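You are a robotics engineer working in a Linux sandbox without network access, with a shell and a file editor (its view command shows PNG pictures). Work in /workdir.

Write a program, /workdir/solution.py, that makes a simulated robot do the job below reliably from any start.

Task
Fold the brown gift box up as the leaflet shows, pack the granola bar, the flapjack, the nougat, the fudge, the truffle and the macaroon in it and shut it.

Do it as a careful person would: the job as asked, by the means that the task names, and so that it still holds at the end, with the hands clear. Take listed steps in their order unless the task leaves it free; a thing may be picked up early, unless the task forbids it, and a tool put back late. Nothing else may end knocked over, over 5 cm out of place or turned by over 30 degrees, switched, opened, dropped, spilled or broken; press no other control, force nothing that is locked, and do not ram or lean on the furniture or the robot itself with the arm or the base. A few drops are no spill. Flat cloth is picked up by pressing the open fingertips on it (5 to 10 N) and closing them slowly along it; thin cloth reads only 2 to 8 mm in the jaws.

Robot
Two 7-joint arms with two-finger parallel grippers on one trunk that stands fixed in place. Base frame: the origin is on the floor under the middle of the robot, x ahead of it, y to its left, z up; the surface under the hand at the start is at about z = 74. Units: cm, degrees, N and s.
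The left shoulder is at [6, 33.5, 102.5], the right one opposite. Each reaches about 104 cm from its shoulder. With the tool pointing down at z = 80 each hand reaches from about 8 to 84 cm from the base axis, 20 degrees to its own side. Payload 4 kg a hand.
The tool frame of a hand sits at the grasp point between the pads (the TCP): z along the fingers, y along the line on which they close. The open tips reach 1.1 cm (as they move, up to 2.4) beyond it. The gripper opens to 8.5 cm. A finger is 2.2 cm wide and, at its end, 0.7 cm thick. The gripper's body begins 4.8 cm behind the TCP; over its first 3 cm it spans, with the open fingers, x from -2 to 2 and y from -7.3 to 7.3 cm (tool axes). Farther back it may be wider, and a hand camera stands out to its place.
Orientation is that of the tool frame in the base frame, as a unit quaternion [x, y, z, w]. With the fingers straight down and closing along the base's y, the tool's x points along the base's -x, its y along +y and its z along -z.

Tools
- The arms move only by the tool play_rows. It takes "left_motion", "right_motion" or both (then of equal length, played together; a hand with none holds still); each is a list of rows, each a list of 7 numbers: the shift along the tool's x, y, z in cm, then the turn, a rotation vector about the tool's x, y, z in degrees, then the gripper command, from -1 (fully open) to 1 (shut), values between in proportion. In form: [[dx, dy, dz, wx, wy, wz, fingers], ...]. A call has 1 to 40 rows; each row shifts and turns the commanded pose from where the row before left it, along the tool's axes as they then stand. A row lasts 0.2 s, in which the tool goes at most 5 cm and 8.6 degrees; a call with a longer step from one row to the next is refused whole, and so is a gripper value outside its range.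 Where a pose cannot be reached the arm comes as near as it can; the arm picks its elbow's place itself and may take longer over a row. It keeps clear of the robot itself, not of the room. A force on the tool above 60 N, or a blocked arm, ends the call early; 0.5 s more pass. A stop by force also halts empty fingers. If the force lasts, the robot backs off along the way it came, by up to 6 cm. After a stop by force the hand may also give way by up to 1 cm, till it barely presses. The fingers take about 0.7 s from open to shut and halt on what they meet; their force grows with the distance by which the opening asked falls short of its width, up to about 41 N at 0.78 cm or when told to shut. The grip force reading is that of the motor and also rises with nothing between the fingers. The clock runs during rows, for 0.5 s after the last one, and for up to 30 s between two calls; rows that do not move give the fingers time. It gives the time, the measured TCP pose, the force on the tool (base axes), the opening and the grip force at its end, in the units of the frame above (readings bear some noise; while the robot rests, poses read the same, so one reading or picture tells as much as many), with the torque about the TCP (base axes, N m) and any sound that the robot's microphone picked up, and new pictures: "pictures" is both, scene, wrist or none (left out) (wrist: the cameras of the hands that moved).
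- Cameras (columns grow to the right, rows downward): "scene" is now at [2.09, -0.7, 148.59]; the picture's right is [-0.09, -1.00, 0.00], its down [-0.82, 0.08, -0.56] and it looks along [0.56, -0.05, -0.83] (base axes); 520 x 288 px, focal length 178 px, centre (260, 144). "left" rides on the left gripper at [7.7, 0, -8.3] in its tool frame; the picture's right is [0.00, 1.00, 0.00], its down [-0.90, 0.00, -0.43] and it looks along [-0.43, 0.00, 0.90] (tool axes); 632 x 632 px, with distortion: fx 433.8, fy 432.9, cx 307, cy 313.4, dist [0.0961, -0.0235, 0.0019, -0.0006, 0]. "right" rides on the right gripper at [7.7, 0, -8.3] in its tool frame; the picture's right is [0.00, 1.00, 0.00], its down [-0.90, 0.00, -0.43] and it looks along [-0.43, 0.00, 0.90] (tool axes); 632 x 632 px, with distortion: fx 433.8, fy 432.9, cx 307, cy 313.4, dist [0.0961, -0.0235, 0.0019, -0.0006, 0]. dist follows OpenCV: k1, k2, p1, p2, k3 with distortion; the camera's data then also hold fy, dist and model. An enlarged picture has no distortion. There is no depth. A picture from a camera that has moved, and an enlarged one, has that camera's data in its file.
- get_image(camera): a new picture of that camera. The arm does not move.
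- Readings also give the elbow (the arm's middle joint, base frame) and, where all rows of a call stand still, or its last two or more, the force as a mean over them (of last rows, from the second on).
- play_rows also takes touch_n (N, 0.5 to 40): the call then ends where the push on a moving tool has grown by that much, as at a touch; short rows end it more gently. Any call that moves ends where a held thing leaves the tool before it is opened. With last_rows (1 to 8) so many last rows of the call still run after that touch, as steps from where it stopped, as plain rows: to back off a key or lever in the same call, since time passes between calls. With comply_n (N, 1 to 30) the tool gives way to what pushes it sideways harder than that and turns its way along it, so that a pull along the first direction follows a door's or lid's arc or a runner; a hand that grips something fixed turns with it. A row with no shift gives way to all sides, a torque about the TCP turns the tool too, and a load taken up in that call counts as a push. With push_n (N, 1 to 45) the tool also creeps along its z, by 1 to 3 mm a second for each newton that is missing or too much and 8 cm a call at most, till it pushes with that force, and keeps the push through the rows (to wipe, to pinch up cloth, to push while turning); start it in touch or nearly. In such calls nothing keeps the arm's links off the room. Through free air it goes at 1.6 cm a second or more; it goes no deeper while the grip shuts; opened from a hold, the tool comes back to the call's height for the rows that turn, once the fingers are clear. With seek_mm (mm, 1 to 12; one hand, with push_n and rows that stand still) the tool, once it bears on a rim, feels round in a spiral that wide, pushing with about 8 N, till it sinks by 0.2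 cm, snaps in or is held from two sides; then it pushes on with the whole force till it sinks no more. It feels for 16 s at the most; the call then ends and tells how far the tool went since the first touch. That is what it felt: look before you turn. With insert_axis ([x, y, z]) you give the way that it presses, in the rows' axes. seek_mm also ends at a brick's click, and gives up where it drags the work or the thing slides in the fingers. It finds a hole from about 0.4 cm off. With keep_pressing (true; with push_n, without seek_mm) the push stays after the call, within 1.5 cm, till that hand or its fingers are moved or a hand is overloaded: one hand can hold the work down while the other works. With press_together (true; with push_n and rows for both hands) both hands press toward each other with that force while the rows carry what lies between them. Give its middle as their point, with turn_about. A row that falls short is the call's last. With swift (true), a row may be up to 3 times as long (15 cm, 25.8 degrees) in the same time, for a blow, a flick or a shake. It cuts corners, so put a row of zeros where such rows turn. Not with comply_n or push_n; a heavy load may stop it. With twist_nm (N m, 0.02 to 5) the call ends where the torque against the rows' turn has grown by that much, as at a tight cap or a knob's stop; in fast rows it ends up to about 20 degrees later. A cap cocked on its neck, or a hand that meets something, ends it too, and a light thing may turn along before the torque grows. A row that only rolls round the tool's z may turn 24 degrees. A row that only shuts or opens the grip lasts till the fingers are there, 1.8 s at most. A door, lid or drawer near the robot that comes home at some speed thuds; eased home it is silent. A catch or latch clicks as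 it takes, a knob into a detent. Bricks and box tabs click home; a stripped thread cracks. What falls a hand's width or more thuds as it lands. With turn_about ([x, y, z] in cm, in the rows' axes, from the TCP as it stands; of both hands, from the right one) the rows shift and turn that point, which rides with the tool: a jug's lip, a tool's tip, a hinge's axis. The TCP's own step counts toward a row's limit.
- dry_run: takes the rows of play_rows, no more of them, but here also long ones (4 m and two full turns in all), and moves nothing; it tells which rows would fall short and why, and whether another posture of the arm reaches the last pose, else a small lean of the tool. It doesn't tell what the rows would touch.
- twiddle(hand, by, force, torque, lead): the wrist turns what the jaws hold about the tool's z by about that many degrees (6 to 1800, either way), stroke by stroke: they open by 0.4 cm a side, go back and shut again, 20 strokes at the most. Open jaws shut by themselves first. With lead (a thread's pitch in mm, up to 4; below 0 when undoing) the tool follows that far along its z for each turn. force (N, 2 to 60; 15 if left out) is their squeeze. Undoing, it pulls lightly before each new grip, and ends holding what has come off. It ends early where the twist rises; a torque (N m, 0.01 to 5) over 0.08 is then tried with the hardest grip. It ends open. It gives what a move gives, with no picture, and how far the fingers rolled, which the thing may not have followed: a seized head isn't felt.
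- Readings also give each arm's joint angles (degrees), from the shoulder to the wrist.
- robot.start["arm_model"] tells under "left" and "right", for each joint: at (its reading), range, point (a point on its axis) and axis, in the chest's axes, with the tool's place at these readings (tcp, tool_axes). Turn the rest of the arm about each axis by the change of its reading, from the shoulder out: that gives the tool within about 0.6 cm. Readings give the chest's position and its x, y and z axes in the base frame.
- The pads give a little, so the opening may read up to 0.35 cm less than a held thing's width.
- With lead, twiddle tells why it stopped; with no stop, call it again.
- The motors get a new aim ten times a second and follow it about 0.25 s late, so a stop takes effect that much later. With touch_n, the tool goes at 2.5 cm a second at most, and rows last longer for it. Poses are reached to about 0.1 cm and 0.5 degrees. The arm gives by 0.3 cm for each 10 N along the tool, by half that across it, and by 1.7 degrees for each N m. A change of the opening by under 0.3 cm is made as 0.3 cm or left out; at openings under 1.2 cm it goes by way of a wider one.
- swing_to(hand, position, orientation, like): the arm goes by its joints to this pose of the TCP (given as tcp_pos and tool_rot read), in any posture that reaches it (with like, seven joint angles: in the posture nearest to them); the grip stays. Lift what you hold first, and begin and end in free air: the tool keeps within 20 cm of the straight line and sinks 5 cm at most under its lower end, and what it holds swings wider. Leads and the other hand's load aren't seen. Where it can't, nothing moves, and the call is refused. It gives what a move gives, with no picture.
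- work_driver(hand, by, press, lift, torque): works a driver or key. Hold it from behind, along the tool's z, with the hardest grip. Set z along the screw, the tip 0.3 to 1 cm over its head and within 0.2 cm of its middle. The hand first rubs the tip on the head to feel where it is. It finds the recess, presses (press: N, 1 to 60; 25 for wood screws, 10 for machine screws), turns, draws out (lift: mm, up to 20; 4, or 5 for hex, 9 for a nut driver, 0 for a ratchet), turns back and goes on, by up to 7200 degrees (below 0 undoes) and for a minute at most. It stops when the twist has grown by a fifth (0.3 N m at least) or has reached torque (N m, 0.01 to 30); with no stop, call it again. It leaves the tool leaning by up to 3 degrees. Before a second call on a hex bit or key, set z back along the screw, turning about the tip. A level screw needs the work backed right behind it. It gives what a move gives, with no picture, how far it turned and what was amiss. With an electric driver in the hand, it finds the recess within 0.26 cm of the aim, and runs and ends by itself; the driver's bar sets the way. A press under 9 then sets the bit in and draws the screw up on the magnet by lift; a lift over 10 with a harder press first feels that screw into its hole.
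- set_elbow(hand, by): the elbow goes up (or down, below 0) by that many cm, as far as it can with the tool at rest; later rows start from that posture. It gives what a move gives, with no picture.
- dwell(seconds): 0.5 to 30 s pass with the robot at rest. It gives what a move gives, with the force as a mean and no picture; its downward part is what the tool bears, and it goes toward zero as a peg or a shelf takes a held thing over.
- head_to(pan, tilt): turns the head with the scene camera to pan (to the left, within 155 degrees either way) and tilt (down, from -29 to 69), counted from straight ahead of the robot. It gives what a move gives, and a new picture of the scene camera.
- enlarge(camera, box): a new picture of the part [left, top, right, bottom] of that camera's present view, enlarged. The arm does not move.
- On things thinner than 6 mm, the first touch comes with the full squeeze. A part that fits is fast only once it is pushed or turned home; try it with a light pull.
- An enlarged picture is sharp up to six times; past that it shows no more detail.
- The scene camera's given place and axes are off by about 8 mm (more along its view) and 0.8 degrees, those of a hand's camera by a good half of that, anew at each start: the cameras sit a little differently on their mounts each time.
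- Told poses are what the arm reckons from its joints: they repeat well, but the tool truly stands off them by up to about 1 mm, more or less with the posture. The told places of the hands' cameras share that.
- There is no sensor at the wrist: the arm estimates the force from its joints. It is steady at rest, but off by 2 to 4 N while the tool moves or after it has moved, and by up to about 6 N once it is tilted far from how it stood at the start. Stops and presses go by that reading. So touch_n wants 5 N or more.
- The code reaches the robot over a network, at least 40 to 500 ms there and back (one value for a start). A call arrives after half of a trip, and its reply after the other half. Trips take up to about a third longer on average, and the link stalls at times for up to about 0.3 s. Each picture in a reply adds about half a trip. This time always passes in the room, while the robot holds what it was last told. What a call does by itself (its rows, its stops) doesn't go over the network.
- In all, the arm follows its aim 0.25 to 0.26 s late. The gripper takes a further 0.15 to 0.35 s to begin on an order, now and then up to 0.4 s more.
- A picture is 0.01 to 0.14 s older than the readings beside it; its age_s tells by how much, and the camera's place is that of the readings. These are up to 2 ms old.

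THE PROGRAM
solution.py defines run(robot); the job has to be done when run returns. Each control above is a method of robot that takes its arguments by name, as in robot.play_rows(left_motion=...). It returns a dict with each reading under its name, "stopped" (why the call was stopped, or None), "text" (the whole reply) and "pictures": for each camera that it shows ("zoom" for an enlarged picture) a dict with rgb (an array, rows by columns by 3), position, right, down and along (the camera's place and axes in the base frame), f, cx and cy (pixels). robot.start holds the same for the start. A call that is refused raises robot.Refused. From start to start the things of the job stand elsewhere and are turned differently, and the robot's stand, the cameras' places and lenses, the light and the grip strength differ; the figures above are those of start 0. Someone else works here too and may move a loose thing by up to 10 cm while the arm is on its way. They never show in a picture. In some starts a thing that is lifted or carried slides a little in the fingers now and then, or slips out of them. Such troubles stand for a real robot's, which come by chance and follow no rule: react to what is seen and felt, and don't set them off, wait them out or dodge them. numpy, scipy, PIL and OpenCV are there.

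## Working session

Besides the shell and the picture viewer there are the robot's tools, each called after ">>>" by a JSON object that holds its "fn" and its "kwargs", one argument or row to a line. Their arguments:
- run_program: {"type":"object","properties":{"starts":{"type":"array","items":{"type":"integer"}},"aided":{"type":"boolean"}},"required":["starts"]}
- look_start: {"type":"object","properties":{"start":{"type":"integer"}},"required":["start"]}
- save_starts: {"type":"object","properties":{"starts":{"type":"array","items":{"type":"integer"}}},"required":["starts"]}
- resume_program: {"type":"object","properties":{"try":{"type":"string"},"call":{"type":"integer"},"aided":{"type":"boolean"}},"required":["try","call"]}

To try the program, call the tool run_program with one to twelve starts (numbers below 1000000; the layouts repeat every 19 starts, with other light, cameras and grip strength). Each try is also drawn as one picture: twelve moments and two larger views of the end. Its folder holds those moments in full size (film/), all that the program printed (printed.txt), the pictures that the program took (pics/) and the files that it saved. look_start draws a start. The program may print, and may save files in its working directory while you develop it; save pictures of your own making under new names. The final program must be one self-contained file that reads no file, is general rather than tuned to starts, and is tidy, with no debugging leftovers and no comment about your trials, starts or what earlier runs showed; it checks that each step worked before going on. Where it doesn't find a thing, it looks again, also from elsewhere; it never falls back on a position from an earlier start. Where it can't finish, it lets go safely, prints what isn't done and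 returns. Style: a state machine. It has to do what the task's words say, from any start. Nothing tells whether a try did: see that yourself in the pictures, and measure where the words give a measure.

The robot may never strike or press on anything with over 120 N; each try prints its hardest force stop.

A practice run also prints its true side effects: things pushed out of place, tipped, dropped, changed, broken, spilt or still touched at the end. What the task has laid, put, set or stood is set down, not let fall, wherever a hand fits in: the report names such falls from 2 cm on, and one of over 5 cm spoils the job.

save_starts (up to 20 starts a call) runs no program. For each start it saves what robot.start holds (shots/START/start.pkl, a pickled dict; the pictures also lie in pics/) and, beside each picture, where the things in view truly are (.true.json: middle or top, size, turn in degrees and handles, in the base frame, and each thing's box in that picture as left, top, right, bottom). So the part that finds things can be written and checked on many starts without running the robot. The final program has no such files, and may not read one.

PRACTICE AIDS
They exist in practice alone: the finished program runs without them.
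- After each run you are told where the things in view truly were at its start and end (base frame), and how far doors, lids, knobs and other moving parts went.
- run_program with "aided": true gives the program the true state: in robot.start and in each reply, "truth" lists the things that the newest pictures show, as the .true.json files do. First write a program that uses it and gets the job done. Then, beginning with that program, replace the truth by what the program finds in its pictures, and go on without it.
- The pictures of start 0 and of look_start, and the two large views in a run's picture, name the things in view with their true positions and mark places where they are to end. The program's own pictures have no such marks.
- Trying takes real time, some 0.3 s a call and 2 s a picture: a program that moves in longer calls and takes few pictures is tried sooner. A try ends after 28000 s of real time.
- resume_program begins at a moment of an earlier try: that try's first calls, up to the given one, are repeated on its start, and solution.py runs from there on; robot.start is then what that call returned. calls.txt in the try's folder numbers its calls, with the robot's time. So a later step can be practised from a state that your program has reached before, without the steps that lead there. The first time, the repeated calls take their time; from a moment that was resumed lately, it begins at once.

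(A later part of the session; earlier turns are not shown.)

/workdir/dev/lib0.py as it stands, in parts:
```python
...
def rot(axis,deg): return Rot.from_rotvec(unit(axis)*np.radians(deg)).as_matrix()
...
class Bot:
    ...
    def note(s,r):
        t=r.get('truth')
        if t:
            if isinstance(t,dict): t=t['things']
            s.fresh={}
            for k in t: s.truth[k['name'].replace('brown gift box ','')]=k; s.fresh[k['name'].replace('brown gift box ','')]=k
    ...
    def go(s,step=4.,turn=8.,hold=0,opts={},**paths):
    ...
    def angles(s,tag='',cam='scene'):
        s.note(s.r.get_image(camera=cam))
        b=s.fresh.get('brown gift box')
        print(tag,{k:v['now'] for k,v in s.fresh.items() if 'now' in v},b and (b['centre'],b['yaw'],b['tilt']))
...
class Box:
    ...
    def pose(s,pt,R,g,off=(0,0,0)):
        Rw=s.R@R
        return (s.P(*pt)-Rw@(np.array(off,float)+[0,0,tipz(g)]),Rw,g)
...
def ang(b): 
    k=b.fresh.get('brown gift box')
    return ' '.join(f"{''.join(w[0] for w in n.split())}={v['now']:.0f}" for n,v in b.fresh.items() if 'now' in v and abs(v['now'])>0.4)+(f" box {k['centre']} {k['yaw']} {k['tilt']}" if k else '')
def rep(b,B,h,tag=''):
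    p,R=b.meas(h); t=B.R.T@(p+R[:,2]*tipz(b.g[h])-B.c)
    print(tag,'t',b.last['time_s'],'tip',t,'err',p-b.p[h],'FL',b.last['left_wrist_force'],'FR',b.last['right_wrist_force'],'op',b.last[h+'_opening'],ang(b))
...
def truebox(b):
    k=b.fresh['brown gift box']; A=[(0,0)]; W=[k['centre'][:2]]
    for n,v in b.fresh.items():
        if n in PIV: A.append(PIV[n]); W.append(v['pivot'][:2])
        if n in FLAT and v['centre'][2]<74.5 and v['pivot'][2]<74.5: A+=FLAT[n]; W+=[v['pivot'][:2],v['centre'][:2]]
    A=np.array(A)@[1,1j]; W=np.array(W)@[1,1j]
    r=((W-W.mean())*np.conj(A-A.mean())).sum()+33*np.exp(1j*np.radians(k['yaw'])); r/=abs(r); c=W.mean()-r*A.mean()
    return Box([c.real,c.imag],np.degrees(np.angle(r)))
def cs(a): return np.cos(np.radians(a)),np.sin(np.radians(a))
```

```bash
cd /workdir; dev/pr | head -16 | cut -c1-170
```

```text
 {'right side': 0.0, 'left side': 0.0, 'right front ear': -0.0, 'front wall': -0.0, 'left front ear': -0.0, 'back wall': -0.0, 'left back ear': 0.0, 'right back ear': 0.0
 t 6.8 tip [-4.95 -2.01  0.52] err [ 0.05 -0.01  0.42] FL [-0.6, 2.8, 8.3] FR [-1.2, -1.3, -2.0] op 0.0  box [39.9, -2.8, 74.1] 2.0 0
narrow 0.25 [-1.1  0.   0. ]
 t 10.7 tip [14.56 -1.99 -0.04] err [0.2  0.01 0.16] FL [-0.7, 2.6, 8.4] FR [3.4, 0.1, -0.3] op 0.0  box [39.9, -2.8, 74.1] 2.0 0
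2 t 11.8 tip [14.5  -2.05  0.03] err [ 0.15 -0.05  0.02] FL [-1.0, 2.5, 8.3] FR [3.0, 0.0, -1.6] op 0.0 rs=1 box [39.8, -2.8, 74.1] 2.0 0
5 t 12.9 tip [14.48 -2.07  0.21] err [ 0.15 -0.08 -0.04] FL [-1.4, 2.5, 8.4] FR [2.8, -0.2, -1.7] op 0.0 rs=3 box [39.8, -2.9, 74.1] 1.0 0
10 t 14.2 tip [14.43 -2.08  0.62] err [ 0.17 -0.08 -0.02] FL [-1.7, 2.6, 9.0] FR [3.4, -0.5, -1.7] op 0.0 rs=6 box [39.8, -2.9, 74.1] 1.0 0
20 t 15.7 tip [13.97 -2.03  1.41] err [-0.03 -0.04  0.01] FL [-1.3, 2.3, 8.4] FR [0.0, -0.9, -1.4] op 0.0 rs=1 box [39.8, -2.9, 74.1] 1.0 0
off t 17.4 tip [16.06 -1.98  6.03] err [-0.04  0.01  0.03] FL [-1.4, 2.1, 8.3] FR [-0.7, -2.5, 0.2] op 0.0 rs=1 box [39.8, -2.9, 74.1] 1.0 0
narrow 0.45 [-1.1  0.   0. ]
 t 21.6 tip [14.48 -2.01 -0.06] err [ 0.32 -0.01  0.14] FL [-2.0, 1.6, 8.5] FR [5.0, 0.7, -1.0] op 0.0 rs=1 box [39.7, -2.9, 74.1] 1.0 0
2 t 22.8 tip [14.43 -2.08  0.07] err [ 0.28 -0.08  0.07] FL [-2.3, 1.6, 7.8] FR [5.0, 0.1, -2.0] op 0.0 rs=2 box [39.7, -2.9, 74.1] 1.0 0
5 t 23.9 tip [14.38 -2.08  0.26] err [ 0.25 -0.08  0.03] FL [-2.3, 1.1, 7.9] FR [4.8, -0.3, -2.5] op 0.0 rs=4 box [39.7, -2.9, 74.1] 1.0 0
10 t 25.2 tip [14.35 -2.09  0.54] err [ 0.29 -0.09 -0.07] FL [-2.6, 1.1, 8.4] FR [5.2, -0.1, -3.2] op 0.0 rs=7 box [39.6, -2.9, 74.2] 1.0 0
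20 t 26.7 tip [14.2  -2.16  1.28] err [ 0.37 -0.15 -0.05] FL [-3.6, 1.4, 10.2] FR [5.5, -1.2, -3.7] op 0.0 rs=12 ls=1 box [39.6, -3.0, 74.3] 1.0 1
30 t 28.2 tip [13.93 -2.19  2.02] err [ 0.43 -0.19  0.02] FL [-4.7, 0.5, 12.2] FR [7.1, -1.4, -3.2] op 0.0 rs=18 ls=2 bw=0 box [39.5, -3.0, 74.4] 1.0 2
```

```bash
cd /workdir; cat > dev/e5.py <<'EOF'
def run(robot):
    t0=time.time()
    b=Bot(robot); B=Box([39.9,-2.78],1.6)
    RL=rot(Y,-20)@rot(X,-35)@D; R=D; g=0; off=(1.1,0,0)
    b.go(left=[B.pose((-0.5,0,4),RL,0)],right=[B.pose((15.3,0,4),R,0)],hold=2)
    b.angles(cam='right')
    b.go(left=[B.pose((-0.5,0,1.2),RL,0)],right=[B.pose((14,0,0.5),R,0,off)]); 
    b.go(left=[B.pose((-0.5,0,0.0),RL,0)],step=0.3,hold=2); rep(b,B,'left')
    z0=-0.2; dx=0.5
    b.go(right=[B.pose((14,0,z0),R,g,off),B.pose((13.5-dx,0,z0),R,g,off)],step=0.3,hold=2); rep(b,B,'right')
    for ts in ((3,6,10,15),(20,25,30),(35,40,45),(50,55,60)):
        w=[]
        for t in ts:
            r=4.85-dx-0.3*t/90; c,s=cs(t); w.append(B.pose((8.65+r*c,0,z0+0.05+r*s),R,g,off))
        b.go(right=w,hold=2); rep(b,B,'right',t)
    b.go(right=[B.pose((14.5,0,1),R,g,off)],step=1,hold=2); rep(b,B,'right','off')
    for T,wait in ((90,0),(90,0),(90,6),(110,0),(130,0),(150,0)):
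        B=truebox(b); a=b.fresh['right side']['now']; w=[]
        for t in np.linspace(a,T,12):
            c,s=cs(t)
            if t<90: pt=(8.65+4.85*c+0.14*s,0,max(0.1,0.14+4.85*s-1.2))
            else: pt=(8.65+3.8*c+0.14*s,0,0.14+3.8*s-0.14*c)
            w.append(B.pose(pt,R,g,off))
        b.go(right=w,step=1,hold=2+wait*5); rep(b,B,'right',T)
        b.go(right=w[::-2]+[B.pose((14.5,0,2),R,g,off)],step=1.5,hold=2); rep(b,B,'right','off')
    b.note(robot.dwell(seconds=10)); b.angles(cam='right')
    print(time.time()-t0)
EOF
cat dev/lib0.py dev/e5.py > solution.py
```

```text
(no output)
```

>>> {"fn": "run_program", "kwargs": {
  "starts": [9],
  "aided": true
}}

```text
start 9: the program ran to its end; ended at 85 s after 25 calls; force stops 0; side effects: gift box is still touched; picture: runs/008_start9/film.png
truly, at the start (base frame, cm): brown gift box middle [39.9, -2.8, 74.1], turned 2.0 degrees; granola bar middle [65.5, 21.9, 74.8], turned 134.0 degrees; brown gift box inside top [39.9, -2.6, 74.3], turned 2.0 degrees; flapjack middle [58.9, 7.9, 74.9], turned 7.0 degrees; nougat middle [57.1, -19.9, 75.0], turned 150.0 degrees; fudge middle [67.4, -6.0, 75.0], turned 7.0 degrees; truffle middle [64.5, -23.3, 75.1], turned 149.0 degrees; macaroon middle [60.0, -6.2, 75.1], turned 59.0 degrees; brown gift box back wall middle [39.6, 7.8, 74.1], turned to -0.0 degrees (shut 90.0, open 0.0); brown gift box lid middle [39.3, 17.8, 74.1], turned to 0.0 degrees (shut 90.0, open 0.0); brown gift box right lid wing middle [49.3, 18.4, 74.1], turned to 0.0 degrees (shut 90.0, open 0.0); brown gift box right back ear middle [50.6, 8.0, 74.1], turned to 0.0 degrees (shut 90.0, open 0.0); brown gift box inner wall middle [40.3, -18.8, 74.1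], turned to 0.0 degrees (shut 90.0, open 0.0); brown gift box wall top middle [40.3, -16.1, 74.1], turned to -0.0 degrees (shut 90.0, open 0.0); brown gift box lid flap middle [39.0, 27.4, 74.1], turned to 0.0 degrees (shut 90.0, open 0.0); brown gift box left lid wing middle [29.2, 17.9, 74.1], turned to 0.0 degrees (shut 90.0, open 0.0)
truly, at the end (base frame, cm): brown gift box middle [39.8, -2.9, 74.1], turned 1.0 degrees; granola bar middle [65.5, 21.9, 74.8], turned 134.0 degrees; brown gift box inside top [39.8, -2.8, 74.3], turned 1.0 degrees; flapjack middle [58.9, 7.9, 74.9], turned 7.0 degrees; nougat middle [57.1, -19.9, 75.0], turned 150.0 degrees; fudge middle [67.4, -6.0, 75.0], turned 7.0 degrees; truffle middle [64.5, -23.3, 75.1], turned 149.0 degrees; macaroon middle [60.0, -6.2, 75.1], turned 59.0 degrees; brown gift box right side middle [50.8, -2.7, 74.1], turned to 0.0 degrees (shut 90.0, open 0.0); brown gift box back wall middle [39.6, 7.6, 74.1], turned to 0.0 degrees (shut 90.0, open 0.0); brown gift box left side middle [28.7, -3.2, 74.2], turned to 0.0 degrees (shut 90.0, open 0.0); brown gift box right back ear middle [50.6, 7.8, 74.2], turned to 0.0 degrees (shut 90.0, open 0.0); brown gift box front wall middle [40.0, -13.5, 74.2], turned to 0.0 degrees (shut 90.0, open 0.0); brown gift box right front ear middle [51.0, -13.5, 74.2], turned to 0.0 degrees (shut 90.0, open 0.0); brown gift box left back ear middle [28.5, 7.4, 74.2], turned to 0.0 degrees (shut 90.0, open 0.0); brown gift box wall top middle [40.0, -16.3, 74.2], turned to -0.0 degrees (shut 90.0, open 0.0)
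truly, parts that move: brown gift box back wall turns from 90 (shut) to 0 (open) degrees: -0 at the start, -0 to -0 on the way, 0 at the end; brown gift box lid turns from 90 (shut) to 0 (open) degrees: 0 at the start, 0 to 0 on the way, 0 at the end; brown gift box right lid wing turns from 90 (shut) to 0 (open) degrees: 0 at the start, 0 to 0 on the way, 0 at the end; brown gift box right back ear turns from 90 (shut) to 0 (open) degrees: 0 at the start, 0 to 0 on the way, 0 at the end; brown gift box inner wall turns from 90 (shut) to 0 (open) degrees: 0 at the start, 0 to 0 on the way, 0 at the end; brown gift box wall top turns from 90 (shut) to 0 (open) degrees: -0 at the start, -0 to -0 on the way, -0 at the end; brown gift box lid flap turns from 90 (shut) to 0 (open) degrees: 0 at the start, 0 to 0 on the way, 0 at the end; brown gift box left lid wing turns from 90 (shut) to 0 (open) degrees: 0 at the start, 0 to 0 on the way, 0 at the end
.08 -0.02  0.04] FL [-4.1, 2.5, 13.4] FR [-0.7, -0.9, -0.6] op 0.0  box [39.7, -2.9, 74.1] 1.0 0
30 t 14.1 tip [13.32 -0.01  2.03] err [-0.11 -0.01  0.06] FL [-4.1, 2.5, 13.4] FR [-1.1, -0.3, -0.8] op 0.0  box [39.7, -2.9, 74.1] 1.0 0
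45 t 16.0 tip [12.67 -0.    2.85] err [-0.04  0.    0.03] FL [-4.0, 2.5, 13.3] FR [0.2, 0.1, -1.2] op 0.0  box [39.7, -2.9, 74.1] 1.0 0
60 t 17.9 tip [11.75 -0.03  3.46] err [-0.06 -0.02  0.02] FL [-4.0, 2.4, 13.4] FR [0.0, -0.9, -0.4] op 0.0  box [39.7, -2.9, 74.1] 1.0 0
off t 20.2 tip [15.53 -0.04  0.98] err [-0.06 -0.04 -0.02] FL [-3.9, 2.4, 13.3] FR [-1.5, -0.3, 0.0] op 0.0  box [39.7, -2.9, 74.1] 1.0 0
90 t 24.2 tip [9.81 0.01 3.95] err [-0.07  0.02  0.01] FL [-3.8, 2.2, 13.2] FR [-1.6, -0.9, 0.4] op 0.0  box [39.7, -2.9, 74.1] 1.0 0
off t 27.1 tip [15.56 -0.04  2.05] err [-0.04 -0.03  0.05] FL [-3.8, 2.2, 13.2] FR [-1.4, -0.5, -0.8] op 0.0  box [39.7, -2.9, 74.1] 1.0 0
90 t 31.2 tip [9.82 0.02 3.98] err [-0.07  0.02  0.04] FL [-3.6, 2.2, 13.2] FR [-0.5, -0.1, -1.2] op 0.0  box [39.7, -2.9, 74.1] 1.0 0
off t 34.1 tip [15.54  0.02  2.07] err [-0.06  0.02  0.07] FL [-3.5, 2.0, 13.0] FR [-0.1, -0.9, -0.5] op 0.0  box [39.7, -2.9, 74.1] 1.0 0
90 t 45.1 tip [ 9.78 -0.04  3.99] err [-0.11 -0.03  0.05] FL [-3.5, 1.8, 13.3] FR [0.8, -0.1, -0.2] op 0.0  box [39.7, -2.9, 74.1] 1.0 0
off t 48.0 tip [15.5  -0.01  2.1 ] err [-0.1  -0.01  0.1 ] FL [-3.3, 1.8, 13.3] FR [0.3, -0.1, 0.6] op 0.0  box [39.7, -2.9, 74.1] 1.0 0
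110 t 52.1 tip [8.45 0.01 3.9 ] err [-0.13  0.01  0.14] FL [-3.3, 1.8, 13.3] FR [-0.4, -1.8, -0.1] op 0.0  box [39.7, -2.9, 74.1] 1.0 0
off t 55.6 tip [15.47 -0.01  2.05] err [-0.13 -0.01  0.05] FL [-3.2, 1.7, 13.2] FR [-1.1, 0.3, -1.1] op 0.0  box [39.7, -2.9, 74.1] 1.0 0
130 t 59.7 tip [ 7.35 -0.02  3.27] err [-0.07 -0.02  0.13] FL [-3.2, 1.6, 13.2] FR [0.3, -1.1, -1.3] op 0.0  box [39.7, -2.9, 74.1] 1.0 0
off t 63.6 tip [15.52  0.02  2.08] err [-0.08  0.02  0.08] FL [-3.0, 1.6, 13.2] FR [-1.1, -1.0, -1.0] op 0.0  box [39.7, -2.9, 74.1] 1.0 0
150 t 68.9 tip [6.38 0.02 2.36] err [-0.15  0.02  0.2 ] FL [-2.9, 1.5, 13.1] FR [0.6, 0.2, 0.8] op 0.0  box [39.7, -2.9, 74.1] 1.0 0
off t 72.8 tip [15.45 -0.03  2.13] err [-0.15 -0.02  0.13] FL [-2.9, 1.5, 13.0] FR [0.0, -0.8, -1.1] op 0.0  box [39.8, -2.9, 74.1] 1.0 0
 {'right side': 0.0, 'back wall': 0.0, 'left side': 0.0, 'right back ear': 0.0, 'front wall': 0.0, 'right front ear': 0.0, 'left back ear': 0.0, 'wall top': -0.0} ([39.8, -2.9, 74.1], 1.0, 0)
145.22395992279053
```

```bash
cd /workdir; dev/pr | head -5 | cut -c1-170; ls runs/008*/film
```

```text
 {'right side': 0.0, 'back wall': -0.0, 'left side': 0.0, 'right back ear': 0.0, 'right front ear': -0.0, 'front wall': -0.0, 'left back ear': 0.0, 'wall top': -0.0} ([39
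 t 7.4 tip [-0.51 -0.07  0.72] err [-0.01 -0.06  0.71] FL [-2.8, 4.8, 13.8] FR [0.0, -1.3, -0.2] op 0.0  box [39.9, -2.8, 74.1] 2.0 0
 t 10.1 tip [14.44 -0.06 -0.05] err [ 0.34 -0.04  0.15] FL [-3.0, 3.6, 13.8] FR [6.1, 0.2, 0.0] op 0.0  box [39.8, -2.8, 74.1] 2.0 0
15 t 12.2 tip [13.82 -0.03  1.  ] err [-0.08 -0.02  0.04] FL [-4.1, 2.5, 13.4] FR [-0.7, -0.9, -0.6] op 0.0  box [39.7, -2.9, 74.1] 1.0 0
30 t 14.1 tip [13.32 -0.01  2.03] err [-0.11 -0.01  0.06] FL [-4.1, 2.5, 13.4] FR [-1.1, -0.3, -0.8] op 0.0  box [39.7, -2.9, 74.1] 1.0 0
00_0s.png
01_5s.png
02_10s.png
03_16s.png
04_24s.png
05_31s.png
06_48s.png
07_56s.png
08_64s.png
09_69s.png
10_84s.png
11_85s.png
```

```bash
cd /workdir; cat > dev/e5.py <<'EOF'
def run(robot):
    t0=time.time()
    b=Bot(robot); B=truebox(b)
    RL=rot(Y,-25)@rot(X,-35)@D; R=rot(Y,8)@rot(Z,-90)@D; g=2.5; off=(0,1.25,0)
    b.go(left=[B.pose((-0.5,0,4),RL,0)],right=[B.pose((15.3,0,4),R,g)],hold=2)
    b.angles(cam='left')
    b.go(left=[B.pose((-0.5,0,1.2),RL,0)],right=[B.pose((14,0,0.5),R,g,off)]); 
    b.go(left=[B.pose((-0.5,0,0.2),RL,0)],step=0.3,hold=2); rep(b,B,'left')
    z0=-0.15; dx=0.5
    b.go(right=[B.pose((14,0,z0),R,g,off),B.pose((13.5-dx,0,z0),R,g,off)],step=0.3,hold=2); rep(b,B,'right')
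    for ts in ((3,6,10,15),(20,25,30),(35,40,45),(50,55,60)):
        w=[]
        for t in ts:
            r=4.85-dx-0.3*t/90; c,s=cs(t); w.append(B.pose((8.65+r*c,0,z0+0.05+r*s),R,g,off))
        b.go(right=w,hold=2); rep(b,B,'right',t)
    b.go(right=[B.pose((14.5,0,3),R,g,off)],step=1,hold=2); rep(b,B,'right','off')
    R=D;g=0;off=(1.1,0,0)
    b.go(right=[B.pose((16,0,4),R,g,off)],hold=2); rep(b,B,'right','off')
    if b.truth['right side']['now']<8: return
    for T,wait in ((90,0),(90,0),(90,6),(110,0),(130,0),(150,0)):
        B=truebox(b); a=b.truth['right side']['now']; w=[]
        for t in np.linspace(a,T,12):
            c,s=cs(t)
            if t<90: pt=(8.65+4.85*c+0.14*s,0,max(0.1,0.14+4.85*s-1.2))
            else: pt=(8.65+3.8*c+0.14*s,0,0.14+3.8*s-0.14*c)
            if not w: w.append(B.pose(np.add(pt,(1,0,0)),R,g,off))
            w.append(B.pose(pt,R,g,off))
        b.go(right=w,step=1,hold=2+wait*5); rep(b,B,'right',T)
        b.go(right=w[::-2]+[B.pose((14.5,0,2),R,g,off)],step=1.5,hold=2); rep(b,B,'right','off')
    b.note(robot.dwell(seconds=10)); print(ang(b))
    print(time.time()-t0)
EOF
cat dev/lib0.py dev/e5.py > solution.py
```

```text
(no output)
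```

>>> {"fn": "run_program", "kwargs": {
  "starts": [9,28,47],
  "aided": true
}}

```text
start 9: the program ran to its end; ended at 24 s after 11 calls; force stops 0; side effects: gift box is still touched; picture: runs/009_start9/film.png
truly, at the start (base frame, cm): brown gift box middle [39.9, -2.8, 74.1], turned 2.0 degrees; granola bar middle [65.5, 21.9, 74.8], turned 134.0 degrees; brown gift box inside top [39.9, -2.6, 74.3], turned 2.0 degrees; flapjack middle [58.9, 7.9, 74.9], turned 7.0 degrees; nougat middle [57.1, -19.9, 75.0], turned 150.0 degrees; fudge middle [67.4, -6.0, 75.0], turned 7.0 degrees; truffle middle [64.5, -23.3, 75.1], turned 149.0 degrees; macaroon middle [60.0, -6.2, 75.1], turned 59.0 degrees; brown gift box back wall middle [39.6, 7.8, 74.1], turned to -0.0 degrees (shut 90.0, open 0.0); brown gift box lid middle [39.3, 17.8, 74.1], turned to 0.0 degrees (shut 90.0, open 0.0); brown gift box right lid wing middle [49.3, 18.4, 74.1], turned to 0.0 degrees (shut 90.0, open 0.0); brown gift box right back ear middle [50.6, 8.0, 74.1], turned to 0.0 degrees (shut 90.0, open 0.0); brown gift box inner wall middle [40.3, -18.8, 74.1], turned to 0.0 degrees (shut 90.0, open 0.0); brown gift box wall top middle [40.3, -16.1, 74.1], turned to -0.0 degrees (shut 90.0, open 0.0); brown gift box lid flap middle [39.0, 27.4, 74.1], turned to 0.0 degrees (shut 90.0, open 0.0); brown gift box left lid wing middle [29.2, 17.9, 74.1], turned to 0.0 degrees (shut 90.0, open 0.0)
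truly, at the end (base frame, cm): brown gift box middle [39.7, -2.9, 74.1], turned 1.0 degrees; granola bar middle [65.5, 21.9, 74.8], turned 134.0 degrees; brown gift box inside top [39.7, -2.7, 74.3], turned 1.0 degrees; flapjack middle [58.9, 7.9, 74.9], turned 7.0 degrees; nougat middle [57.1, -19.9, 75.0], turned 150.0 degrees; truffle middle [64.5, -23.3, 75.1], turned 149.0 degrees; macaroon middle [60.0, -6.2, 75.1], turned 59.0 degrees; brown gift box right side middle [50.8, -2.7, 74.2], turned to 0.0 degrees (shut 90.0, open 0.0); brown gift box back wall middle [39.5, 7.7, 74.1], turned to 0.0 degrees (shut 90.0, open 0.0); brown gift box left side middle [28.7, -3.2, 74.2], turned to 0.0 degrees (shut 90.0, open 0.0); brown gift box front wall middle [40.0, -13.5, 74.2], turned to 0.0 degrees (shut 90.0, open 0.0); brown gift box right back ear middle [50.5, 7.9, 74.2], turned to 0.0 degrees (shut 90.0, open 0.0); brown gift box left back ear middle [28.5, 7.4, 74.2], turned to 0.0 degrees (shut 90.0, open 0.0); brown gift box right front ear middle [51.0, -13.4, 74.2], turned to 0.0 degrees (shut 90.0, open 0.0); brown gift box wall top middle [40.0, -16.2, 74.2], turned to -0.0 degrees (shut 90.0, open 0.0); brown gift box left front ear middle [28.9, -13.9, 74.2], turned to 0.0 degrees (shut 90.0, open 0.0)
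truly, parts that move: brown gift box back wall turns from 90 (shut) to 0 (open) degrees: -0 at the start, -0 to -0 on the way, 0 at the end; brown gift box lid turns from 90 (shut) to 0 (open) degrees: 0 at the start, 0 to 0 on the way, 0 at the end; brown gift box right lid wing turns from 90 (shut) to 0 (open) degrees: 0 at the start, 0 to 0 on the way, 0 at the end; brown gift box right back ear turns from 90 (shut) to 0 (open) degrees: 0 at the start, 0 to 0 on the way, 0 at the end; brown gift box inner wall turns from 90 (shut) to 0 (open) degrees: 0 at the start, 0 to 0 on the way, 0 at the end; brown gift box wall top turns from 90 (shut) to 0 (open) degrees: -0 at the start, -0 to -0 on the way, -0 at the end; brown gift box lid flap turns from 90 (shut) to 0 (open) degrees: 0 at the start, 0 to 0 on the way, 0 at the end; brown gift box left lid wing turns from 90 (shut) to 0 (open) degrees: 0 at the start, 0 to 0 on the way, 0 at the end
 {'right side': 0.0, 'back wall': -0.0, 'left side': 0.0, 'right back ear': 0.0, 'right front ear': -0.0, 'front wall': -0.0, 'left back ear': 0.0, 'wall top': -0.0} ([39.9, -2.8, 74.1], 2.0, 0)
 t 7.7 tip [-0.52 -0.04  0.82] err [-0.02 -0.03  0.61] FL [-3.4, 3.1, 13.1] FR [-0.3, -0.1, -1.8] op 0.0  box [39.9, -2.8, 74.1] 2.0 0
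 t 10.4 tip [12.12 -0.04  0.22] err [ 0.34 -0.03  0.2 ] FL [-3.6, 2.9, 13.1] FR [5.2, 1.6, -1.4] op 2.61  box [39.9, -2.8, 74.1] 2.0 0
15 t 12.5 tip [11.88 -0.11  1.16] err [ 0.31 -0.1  -0.02] FL [-4.3, 3.4, 13.5] FR [5.8, 0.7, -3.2] op 2.61 rs=12 box [39.8, -2.9, 74.1] 1.0 0
30 t 14.4 tip [10.97 -0.02  2.24] err [-0.12 -0.01  0.04] FL [-5.2, 3.1, 13.6] FR [-0.8, 0.8, -0.7] op 2.48  box [39.7, -2.9, 74.1] 1.0 0
45 t 16.3 tip [10.31 -0.04  3.11] err [-0.07 -0.03  0.07] FL [-5.1, 3.0, 13.6] FR [-0.1, 0.1, -1.1] op 2.48  box [39.7, -2.9, 74.1] 1.0 0
60 t 18.2 tip [9.43 0.02 3.78] err [-0.06  0.02  0.11] FL [-5.1, 2.9, 13.6] FR [-0.1, -0.6, -1.0] op 2.48  box [39.7, -2.9, 74.1] 1.0 0
off t 20.3 tip [13.18 -0.07  3.25] err [-0.08 -0.07  0.08] FL [-5.0, 2.8, 13.5] FR [-1.4, -0.4, 0.2] op 2.48  box [39.7, -2.9, 74.1] 1.0 0
off t 24.0 tip [16.99  0.01  4.05] err [-0.1   0.01  0.05] FL [-4.8, 2.8, 13.4] FR [-1.9, 0.0, 0.6] op 0.0  box [39.7, -2.9, 74.1] 1.0 0

start 28: the program ran to its end; ended at 24 s after 11 calls; force stops 0; side effects: gift box is still touched; picture: runs/009_start28/film.png
truly, at the start (base frame, cm): brown gift box middle [39.9, -2.8, 74.1], turned 2.0 degrees; granola bar middle [65.5, 21.8, 74.8], turned 134.0 degrees; brown gift box inside top [39.9, -2.6, 74.3], turned 2.0 degrees; flapjack middle [58.9, 7.9, 74.9], turned 7.0 degrees; nougat middle [57.1, -19.9, 75.0], turned 150.0 degrees; fudge middle [67.4, -6.0, 75.0], turned 7.0 degrees; truffle middle [64.5, -23.3, 75.1], turned 149.0 degrees; macaroon middle [60.0, -6.2, 75.1], turned 59.0 degrees; brown gift box inner wall middle [40.3, -18.8, 74.1], turned to 0.0 degrees (shut 90.0, open 0.0); brown gift box wall top middle [40.2, -16.1, 74.1], turned to -0.0 degrees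 (shut 90.0, open 0.0); brown gift box right front ear middle [51.2, -13.2, 74.1], turned to -0.0 degrees (shut 90.0, open 0.0); brown gift box front wall middle [40.2, -13.4, 74.1], turned to -0.0 degrees (shut 90.0, open 0.0); brown gift box back wall middle [39.6, 7.8, 74.1], turned to -0.0 degrees (shut 90.0, open 0.0); brown gift box right back ear middle [50.6, 8.0, 74.1], turned to 0.0 degrees (shut 90.0, open 0.0); brown gift box lid middle [39.3, 17.8, 74.1], turned to 0.0 degrees (shut 90.0, open 0.0); brown gift box right lid wing middle [49.3, 18.4, 74.1], turned to 0.0 degrees (shut 90.0, open 0.0)
truly, at the end (base frame, cm): brown gift box middle [39.8, -2.9, 74.1], turned 1.0 degrees; granola bar middle [65.5, 21.8, 74.8], turned 134.0 degrees; brown gift box inside top [39.8, -2.8, 74.3], turned 1.0 degrees; flapjack middle [58.9, 7.9, 74.9], turned 7.0 degrees; nougat middle [57.1, -19.9, 75.0], turned 150.0 degrees; truffle middle [64.5, -23.3, 75.1], turned 149.0 degrees; macaroon middle [60.0, -6.2, 75.1], turned 59.0 degrees; brown gift box right side middle [50.8, -2.7, 74.1], turned to 0.0 degrees (shut 90.0, open 0.0); brown gift box back wall middle [39.5, 7.6, 74.1], turned to 0.0 degrees (shut 90.0, open 0.0); brown gift box left side middle [28.7, -3.2, 74.2], turned to 0.0 degrees (shut 90.0, open 0.0); brown gift box front wall middle [40.0, -13.5, 74.2], turned to 0.0 degrees (shut 90.0, open 0.0); brown gift box right back ear middle [50.6, 7.8, 74.2], turned to 0.0 degrees (shut 90.0, open 0.0); brown gift box left back ear middle [28.5, 7.3, 74.2], turned to 0.0 degrees (shut 90.0, open 0.0); brown gift box right front ear middle [51.1, -13.4, 74.2], turned to 0.0 degrees (shut 90.0, open 0.0); brown gift box wall top middle [40.1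, -16.3, 74.2], turned to -0.0 degrees (shut 90.0, open 0.0); brown gift box left front ear middle [29.0, -13.9, 74.2], turned to 0.0 degrees (shut 90.0, open 0.0)
truly, parts that move: brown gift box inner wall turns from 90 (shut) to 0 (open) degrees: 0 at the start, 0 to 0 on the way, 0 at the end; brown gift box wall top turns from 90 (shut) to 0 (open) degrees: -0 at the start, -0 to -0 on the way, -0 at the end; brown gift box right front ear turns from 90 (shut) to 0 (open) degrees: -0 at the start, -0 to -0 on the way, 0 at the end; brown gift box front wall turns from 90 (shut) to 0 (open) degrees: -0 at the start, -0 to -0 on the way, 0 at the end; brown gift box back wall turns from 90 (shut) to 0 (open) degrees: -0 at the start, -0 to -0 on the way, 0 at the end; brown gift box right back ear turns from 90 (shut) to 0 (open) degrees: 0 at the start, 0 to 0 on the way, 0 at the end; brown gift box lid turns from 90 (shut) to 0 (open) degrees: 0 at the start, 0 to 0 on the way, 0 at the end; brown gift box right lid wing turns from 90 (shut) to 0 (open) degrees: 0 at the start, 0 to 0 on the way, 0 at the end
 {'right side': 0.0, 'back wall': -0.0, 'left side': 0.0, 'right back ear': 0.0, 'right front ear': -0.0, 'front wall': -0.0, 'left back ear': 0.0, 'wall top': -0.0} ([39.9, -2.8, 74.1], 2.0, 0)
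 t 7.8 tip [-0.45 -0.03  0.82] err [ 0.04 -0.01  0.61] FL [-1.4, 6.4, 12.4] FR [0.0, -0.3, 0.8] op 0.0  box [39.9, -2.9, 74.1] 2.0 0
 t 10.5 tip [12.14 -0.02  0.25] err [ 0.36 -0.02  0.23] FL [-1.5, 6.3, 12.6] FR [6.5, 0.3, 2.6] op 2.6  box [39.9, -2.9, 74.1] 2.0 0
15 t 12.7 tip [11.54 -0.02  1.22] err [-0.02 -0.02  0.04] FL [-2.7, 5.3, 12.0] FR [1.7, 0.1, -0.1] op 2.48  box [39.7, -2.9, 74.1] 1.0 0
30 t 14.6 tip [11.04 -0.03  2.29] err [-0.05 -0.04  0.09] FL [-2.6, 5.2, 12.0] FR [0.0, 0.0, -0.3] op 2.48  box [39.7, -2.9, 74.1] 1.0 0
45 t 16.5 tip [10.35 -0.02  3.13] err [-0.03 -0.02  0.09] FL [-2.6, 5.3, 12.0] FR [0.4, 0.0, -0.2] op 2.48  box [39.8, -2.9, 74.1] 1.0 0
60 t 18.4 tip [9.44 0.05 3.67] err [-0.04  0.04  0.  ] FL [-2.5, 5.3, 11.9] FR [0.8, -1.7, -0.4] op 2.48  box [39.8, -2.9, 74.1] 1.0 0
off t 20.6 tip [13.22 -0.01  3.21] err [-0.04 -0.01  0.04] FL [-2.5, 5.2, 11.9] FR [-2.3, -0.6, 1.2] op 2.48  box [39.8, -2.9, 74.1] 1.0 0
off t 24.3 tip [17.07  0.02  4.07] err [-0.04  0.01  0.07] FL [-2.4, 5.0, 11.9] FR [-1.3, -0.1, 0.7] op 0.0  box [39.8, -2.9, 74.1] 1.0 0

start 47: the program ran to its end; ended at 20 s after 11 calls; force stops 0; side effects: gift box is still touched; picture: runs/009_start47/film.png
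truly, at the start (base frame, cm): brown gift box middle [39.9, -2.8, 74.1], turned 2.0 degrees; granola bar middle [65.5, 21.9, 74.8], turned 134.0 degrees; brown gift box inside top [39.9, -2.6, 74.3], turned 2.0 degrees; flapjack middle [58.9, 7.9, 74.9], turned 7.0 degrees; nougat middle [57.1, -19.9, 75.0], turned 150.0 degrees; fudge middle [67.4, -6.0, 75.0], turned 7.0 degrees; truffle middle [64.5, -23.3, 75.1], turned 149.0 degrees; macaroon middle [60.0, -6.2, 75.1], turned 59.0 degrees; brown gift box right lid wing middle [49.3, 18.4, 74.1], turned to 0.0 degrees (shut 90.0, open 0.0); brown gift box right back ear middle [50.6, 8.0, 74.1], turned to 0.0 degrees (shut 90.0, open 0.0); brown gift box lid middle [39.3, 17.8, 74.1], turned to 0.0 degrees (shut 90.0, open 0.0); brown gift box back wall middle [39.6, 7.8, 74.1], turned to -0.0 degrees (shut 90.0, open 0.0); brown gift box lid flap middle [39.0, 27.4, 74.1], turned to 0.0 degrees (shut 90.0, open 0.0); brown gift box inner wall middle [40.3, -18.8, 74.1], turned to 0.0 degrees (shut 90.0, open 0.0); brown gift box wall top middle [40.3, -16.1, 74.1], turned to -0.0 degrees (shut 90.0, open 0.0); brown gift box right front ear middle [51.2, -13.2, 74.1], turned to -0.0 degrees (shut 90.0, open 0.0)
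truly, at the end (base frame, cm): brown gift box middle [39.7, -2.9, 74.1], turned 1.0 degrees; granola bar middle [65.5, 21.9, 74.8], turned 134.0 degrees; brown gift box inside top [39.7, -2.7, 74.3], turned 1.0 degrees; flapjack middle [58.9, 7.9, 74.9], turned 7.0 degrees; nougat middle [57.1, -19.9, 75.0], turned 150.0 degrees; truffle middle [64.5, -23.3, 75.1], turned 149.0 degrees; macaroon middle [60.0, -6.2, 75.1], turned 59.0 degrees; brown gift box right side middle [50.7, -2.6, 74.2], turned to 0.1 degrees (shut 90.0, open 0.0); brown gift box back wall middle [39.4, 7.7, 74.1], turned to 0.0 degrees (shut 90.0, open 0.0); brown gift box left side middle [28.6, -3.1, 74.2], turned to 0.0 degrees (shut 90.0, open 0.0); brown gift box front wall middle [39.9, -13.5, 74.2], turned to 0.0 degrees (shut 90.0, open 0.0); brown gift box right back ear middle [50.5, 7.9, 74.2], turned to 0.0 degrees (shut 90.0, open 0.0); brown gift box left back ear middle [28.4, 7.4, 74.2], turned to 0.0 degrees (shut 90.0, open 0.0); brown gift box right front ear middle [50.9, -13.4, 74.2], turned to 0.0 degrees (shut 90.0, open 0.0); brown gift box wall top middle [40.0, -16.2, 74.2], turned to -0.0 degrees (shut 90.0, open 0.0); brown gift box left front ear middle [28.8, -13.9, 74.2], turned to 0.0 degrees (shut 90.0, open 0.0)
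truly, parts that move: brown gift box right lid wing turns from 90 (shut) to 0 (open) degrees: 0 at the start, 0 to 0 on the way, 0 at the end; brown gift box right back ear turns from 90 (shut) to 0 (open) degrees: 0 at the start, 0 to 0 on the way, 0 at the end; brown gift box lid turns from 90 (shut) to 0 (open) degrees: 0 at the start, 0 to 0 on the way, 0 at the end; brown gift box back wall turns from 90 (shut) to 0 (open) degrees: -0 at the start, -0 to -0 on the way, 0 at the end; brown gift box lid flap turns from 90 (shut) to 0 (open) degrees: 0 at the start, 0 to 0 on the way, 0 at the end; brown gift box inner wall turns from 90 (shut) to 0 (open) degrees: 0 at the start, 0 to 0 on the way, 0 at the end; brown gift box wall top turns from 90 (shut) to 0 (open) degrees: -0 at the start, -0 to -0 on the way, -0 at the end; brown gift box right front ear turns from 90 (shut) to 0 (open) degrees: -0 at the start, -0 to -0 on the way, 0 at the end
 {'right side': 0.0, 'back wall': -0.0, 'left side': 0.0, 'right back ear': 0.0, 'front wall': -0.0, 'right front ear': -0.0, 'left back ear': 0.0, 'wall top': -0.0} ([39.9, -2.8, 74.1], 2.0, 0)
 t 6.3 tip [-0.43 -0.02  0.83] err [ 0.06 -0.    0.61] FL [-0.9, 2.6, 12.7] FR [0.5, 0.4, 0.7] op 0.0  box [39.9, -2.8, 74.1] 2.0 0
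 t 8.7 tip [12.13 -0.05  0.25] err [ 0.35 -0.04  0.23] FL [-0.9, 2.6, 12.8] FR [6.7, 0.4, 2.4] op 2.6  box [39.9, -2.8, 74.1] 2.0 0
15 t 10.4 tip [11.84 -0.16  1.13] err [ 0.27 -0.15 -0.05] FL [-2.2, 2.0, 13.3] FR [6.0, 2.1, -3.1] op 2.6 rs=10 box [39.7, -2.9, 74.1] 1.0 0
30 t 12.0 tip [11.04 -0.05  2.28] err [-0.05 -0.05  0.08] FL [-2.4, 1.6, 13.1] FR [1.0, -0.6, 0.3] op 2.56  box [39.6, -2.9, 74.1] 1.0 0
45 t 13.5 tip [10.33 -0.01  3.11] err [-0.05 -0.01  0.07] FL [-2.4, 1.6, 13.0] FR [0.8, 0.6, -0.8] op 2.56  box [39.6, -2.9, 74.1] 1.0 0
60 t 15.1 tip [ 9.44 -0.07  3.73] err [-0.04 -0.07  0.06] FL [-2.3, 1.6, 13.0] FR [0.9, 1.2, -0.3] op 2.56  box [39.6, -2.9, 74.1] 1.0 0
off t 16.8 tip [13.16 -0.06  3.27] err [-0.1  -0.06  0.1 ] FL [-2.3, 1.5, 13.0] FR [-0.8, 0.2, -0.8] op 2.56  box [39.7, -2.9, 74.1] 1.0 0
off t 20.2 tip [16.99 -0.05  4.02] err [-0.1  -0.05  0.02] FL [-2.3, 1.5, 12.9] FR [-0.1, 0.3, 0.4] op 0.0  box [39.7, -2.9, 74.1] 1.0 0
```

```bash
cd /workdir; for d in $(ls -d runs/* | tail -3); do sed -n 3,8p $d/printed.txt | cut -c1-170; done
```

```text
 t 10.5 tip [12.14 -0.02  0.25] err [ 0.36 -0.02  0.23] FL [-1.5, 6.3, 12.6] FR [6.5, 0.3, 2.6] op 2.6  box [39.9, -2.9, 74.1] 2.0 0
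15 t 12.7 tip [11.54 -0.02  1.22] err [-0.02 -0.02  0.04] FL [-2.7, 5.3, 12.0] FR [1.7, 0.1, -0.1] op 2.48  box [39.7, -2.9, 74.1] 1.0 0
30 t 14.6 tip [11.04 -0.03  2.29] err [-0.05 -0.04  0.09] FL [-2.6, 5.2, 12.0] FR [0.0, 0.0, -0.3] op 2.48  box [39.7, -2.9, 74.1] 1.0 0
45 t 16.5 tip [10.35 -0.02  3.13] err [-0.03 -0.02  0.09] FL [-2.6, 5.3, 12.0] FR [0.4, 0.0, -0.2] op 2.48  box [39.8, -2.9, 74.1] 1.0 0
60 t 18.4 tip [9.44 0.05 3.67] err [-0.04  0.04  0.  ] FL [-2.5, 5.3, 11.9] FR [0.8, -1.7, -0.4] op 2.48  box [39.8, -2.9, 74.1] 1.0 0
off t 20.6 tip [13.22 -0.01  3.21] err [-0.04 -0.01  0.04] FL [-2.5, 5.2, 11.9] FR [-2.3, -0.6, 1.2] op 2.48  box [39.8, -2.9, 74.1] 1.0 0
 t 8.7 tip [12.13 -0.05  0.25] err [ 0.35 -0.04  0.23] FL [-0.9, 2.6, 12.8] FR [6.7, 0.4, 2.4] op 2.6  box [39.9, -2.8, 74.1] 2.0 0
15 t 10.4 tip [11.84 -0.16  1.13] err [ 0.27 -0.15 -0.05] FL [-2.2, 2.0, 13.3] FR [6.0, 2.1, -3.1] op 2.6 rs=10 box [39.7, -2.9, 74.1] 1.0 0
30 t 12.0 tip [11.04 -0.05  2.28] err [-0.05 -0.05  0.08] FL [-2.4, 1.6, 13.1] FR [1.0, -0.6, 0.3] op 2.56  box [39.6, -2.9, 74.1] 1.0 0
45 t 13.5 tip [10.33 -0.01  3.11] err [-0.05 -0.01  0.07] FL [-2.4, 1.6, 13.0] FR [0.8, 0.6, -0.8] op 2.56  box [39.6, -2.9, 74.1] 1.0 0
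60 t 15.1 tip [ 9.44 -0.07  3.73] err [-0.04 -0.07  0.06] FL [-2.3, 1.6, 13.0] FR [0.9, 1.2, -0.3] op 2.56  box [39.6, -2.9, 74.1] 1.0 0
off t 16.8 tip [13.16 -0.06  3.27] err [-0.1  -0.06  0.1 ] FL [-2.3, 1.5, 13.0] FR [-0.8, 0.2, -0.8] op 2.56  box [39.7, -2.9, 74.1] 1.0 0
 t 10.4 tip [12.12 -0.04  0.22] err [ 0.34 -0.03  0.2 ] FL [-3.6, 2.9, 13.1] FR [5.2, 1.6, -1.4] op 2.61  box [39.9, -2.8, 74.1] 2.0 0
15 t 12.5 tip [11.88 -0.11  1.16] err [ 0.31 -0.1  -0.02] FL [-4.3, 3.4, 13.5] FR [5.8, 0.7, -3.2] op 2.61 rs=12 box [39.8, -2.9, 74.1] 1.0 0
30 t 14.4 tip [10.97 -0.02  2.24] err [-0.12 -0.01  0.04] FL [-5.2, 3.1, 13.6] FR [-0.8, 0.8, -0.7] op 2.48  box [39.7, -2.9, 74.1] 1.0 0
45 t 16.3 tip [10.31 -0.04  3.11] err [-0.07 -0.03  0.07] FL [-5.1, 3.0, 13.6] FR [-0.1, 0.1, -1.1] op 2.48  box [39.7, -2.9, 74.1] 1.0 0
60 t 18.2 tip [9.43 0.02 3.78] err [-0.06  0.02  0.11] FL [-5.1, 2.9, 13.6] FR [-0.1, -0.6, -1.0] op 2.48  box [39.7, -2.9, 74.1] 1.0 0
off t 20.3 tip [13.18 -0.07  3.25] err [-0.08 -0.07  0.08] FL [-5.0, 2.8, 13.5] FR [-1.4, -0.4, 0.2] op 2.48  box [39.7, -2.9, 74.1] 1.0 0
```

```bash
cd /workdir; cat >> dev/lib0.py <<'EOF'
import builtins
_log=open('log.txt','w')
def print(*a): builtins.print(*a,file=_log,flush=True)
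EOF
cat > dev/pr <<'EOF'
#!/bin/bash
n=$(ls /workdir/runs | tail -1 | cut -d_ -f1)
for d in /workdir/runs/${n}_*; do echo "== $d"; cat $d/log.txt | cut -c1-${1:-170}; done
EOF
python3 - <<'EOF'
s=open('dev/e5.py').read()
s=s.replace("r=4.85-dx-0.3*t/90;","r=4.85-dx-0.8*min(1,t/25);").replace("(-0.5,0,0.2)","(-0.5,0,-0.2)").replace("rot(Y,8)","rot(Y,5)").replace("g=2.5; off=(0,1.25,0)","g=4; off=(0,2,0)").replace("((3,6,10,15),(20,25,30),(35,40,45),(50,55,60))","((3,6,10),(15,20),(25,30),(35,40),(45,50),(55,60))")
open('dev/e5.py','w').write(s)
EOF
cat dev/lib0.py dev/e5.py > solution.py
```

```text
(no output)
```

>>> {"fn": "run_program", "kwargs": {
  "starts": [9],
  "aided": true
}}

```text
start 9: the program ran to its end; ended at 90 s after 27 calls; force stops 0; side effects: gift box is still touched; picture: runs/010_start9/film.png
truly, at the start (base frame, cm): brown gift box middle [39.9, -2.8, 74.1], turned 2.0 degrees; granola bar middle [65.5, 21.9, 74.8], turned 134.0 degrees; brown gift box inside top [39.9, -2.6, 74.3], turned 2.0 degrees; flapjack middle [58.9, 7.9, 74.9], turned 7.0 degrees; nougat middle [57.1, -19.9, 75.0], turned 150.0 degrees; fudge middle [67.4, -6.0, 75.0], turned 7.0 degrees; truffle middle [64.5, -23.3, 75.1], turned 149.0 degrees; macaroon middle [60.0, -6.2, 75.1], turned 59.0 degrees; brown gift box back wall middle [39.6, 7.8, 74.1], turned to -0.0 degrees (shut 90.0, open 0.0); brown gift box lid middle [39.3, 17.8, 74.1], turned to 0.0 degrees (shut 90.0, open 0.0); brown gift box right lid wing middle [49.3, 18.4, 74.1], turned to 0.0 degrees (shut 90.0, open 0.0); brown gift box right back ear middle [50.6, 8.0, 74.1], turned to 0.0 degrees (shut 90.0, open 0.0); brown gift box inner wall middle [40.3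, -18.8, 74.1], turned to 0.0 degrees (shut 90.0, open 0.0); brown gift box wall top middle [40.3, -16.1, 74.1], turned to -0.0 degrees (shut 90.0, open 0.0); brown gift box lid flap middle [39.0, 27.4, 74.1], turned to 0.0 degrees (shut 90.0, open 0.0); brown gift box left lid wing middle [29.2, 17.9, 74.1], turned to 0.0 degrees (shut 90.0, open 0.0)
truly, at the end (base frame, cm): brown gift box middle [39.7, -3.0, 74.1], turned 1.0 degrees; granola bar middle [65.5, 21.9, 74.8], turned 134.0 degrees; brown gift box inside top [39.7, -2.8, 74.3], turned 1.0 degrees; flapjack middle [58.9, 7.9, 74.9], turned 7.0 degrees; nougat middle [57.1, -19.9, 75.0], turned 150.0 degrees; truffle middle [64.5, -23.3, 75.1], turned 149.0 degrees; macaroon middle [60.0, -6.2, 75.1], turned 59.0 degrees; brown gift box right side middle [48.9, -2.9, 76.5], turned to 75.8 degrees (shut 90.0, open 0.0); brown gift box back wall middle [39.5, 7.6, 74.2], turned to 0.0 degrees (shut 90.0, open 0.0); brown gift box left side middle [28.6, -3.2, 74.2], turned to 0.0 degrees (shut 90.0, open 0.0); brown gift box front wall middle [39.8, -13.6, 74.2], turned to 0.0 degrees (shut 90.0, open 0.0); brown gift box right back ear middle [48.8, 7.6, 76.5], turned to -0.8 degrees (shut 90.0, open 0.0); brown gift box right front ear middle [49.1, -13.6, 76.5], turned to -0.8 degrees (shut 90.0, open 0.0); brown gift box left back ear middle [28.5, 7.3, 74.2], turned to 0.0 degrees (shut 90.0, open 0.0); brown gift box wall top middle [39.9, -16.3, 74.2], turned to -0.0 degrees (shut 90.0, open 0.0); brown gift box left front ear middle [28.8, -13.9, 74.2], turned to 0.0 degrees (shut 90.0, open 0.0)
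truly, parts that move: brown gift box back wall turns from 90 (shut) to 0 (open) degrees: -0 at the start, -0 to -0 on the way, 0 at the end; brown gift box lid turns from 90 (shut) to 0 (open) degrees: 0 at the start, 0 to 0 on the way, 0 at the end; brown gift box right lid wing turns from 90 (shut) to 0 (open) degrees: 0 at the start, 0 to 0 on the way, 0 at the end; brown gift box right back ear turns from 90 (shut) to 0 (open) degrees: 0 at the start, -9.9 to 0 on the way, -0.8 at the end; brown gift box inner wall turns from 90 (shut) to 0 (open) degrees: 0 at the start, 0 to 0 on the way, 0 at the end; brown gift box wall top turns from 90 (shut) to 0 (open) degrees: -0 at the start, -0 to -0 on the way, -0 at the end; brown gift box lid flap turns from 90 (shut) to 0 (open) degrees: 0 at the start, 0 to 0 on the way, 0 at the end; brown gift box left lid wing turns from 90 (shut) to 0 (open) degrees: 0 at the start, 0 to 0 on the way, 0 at the end
```

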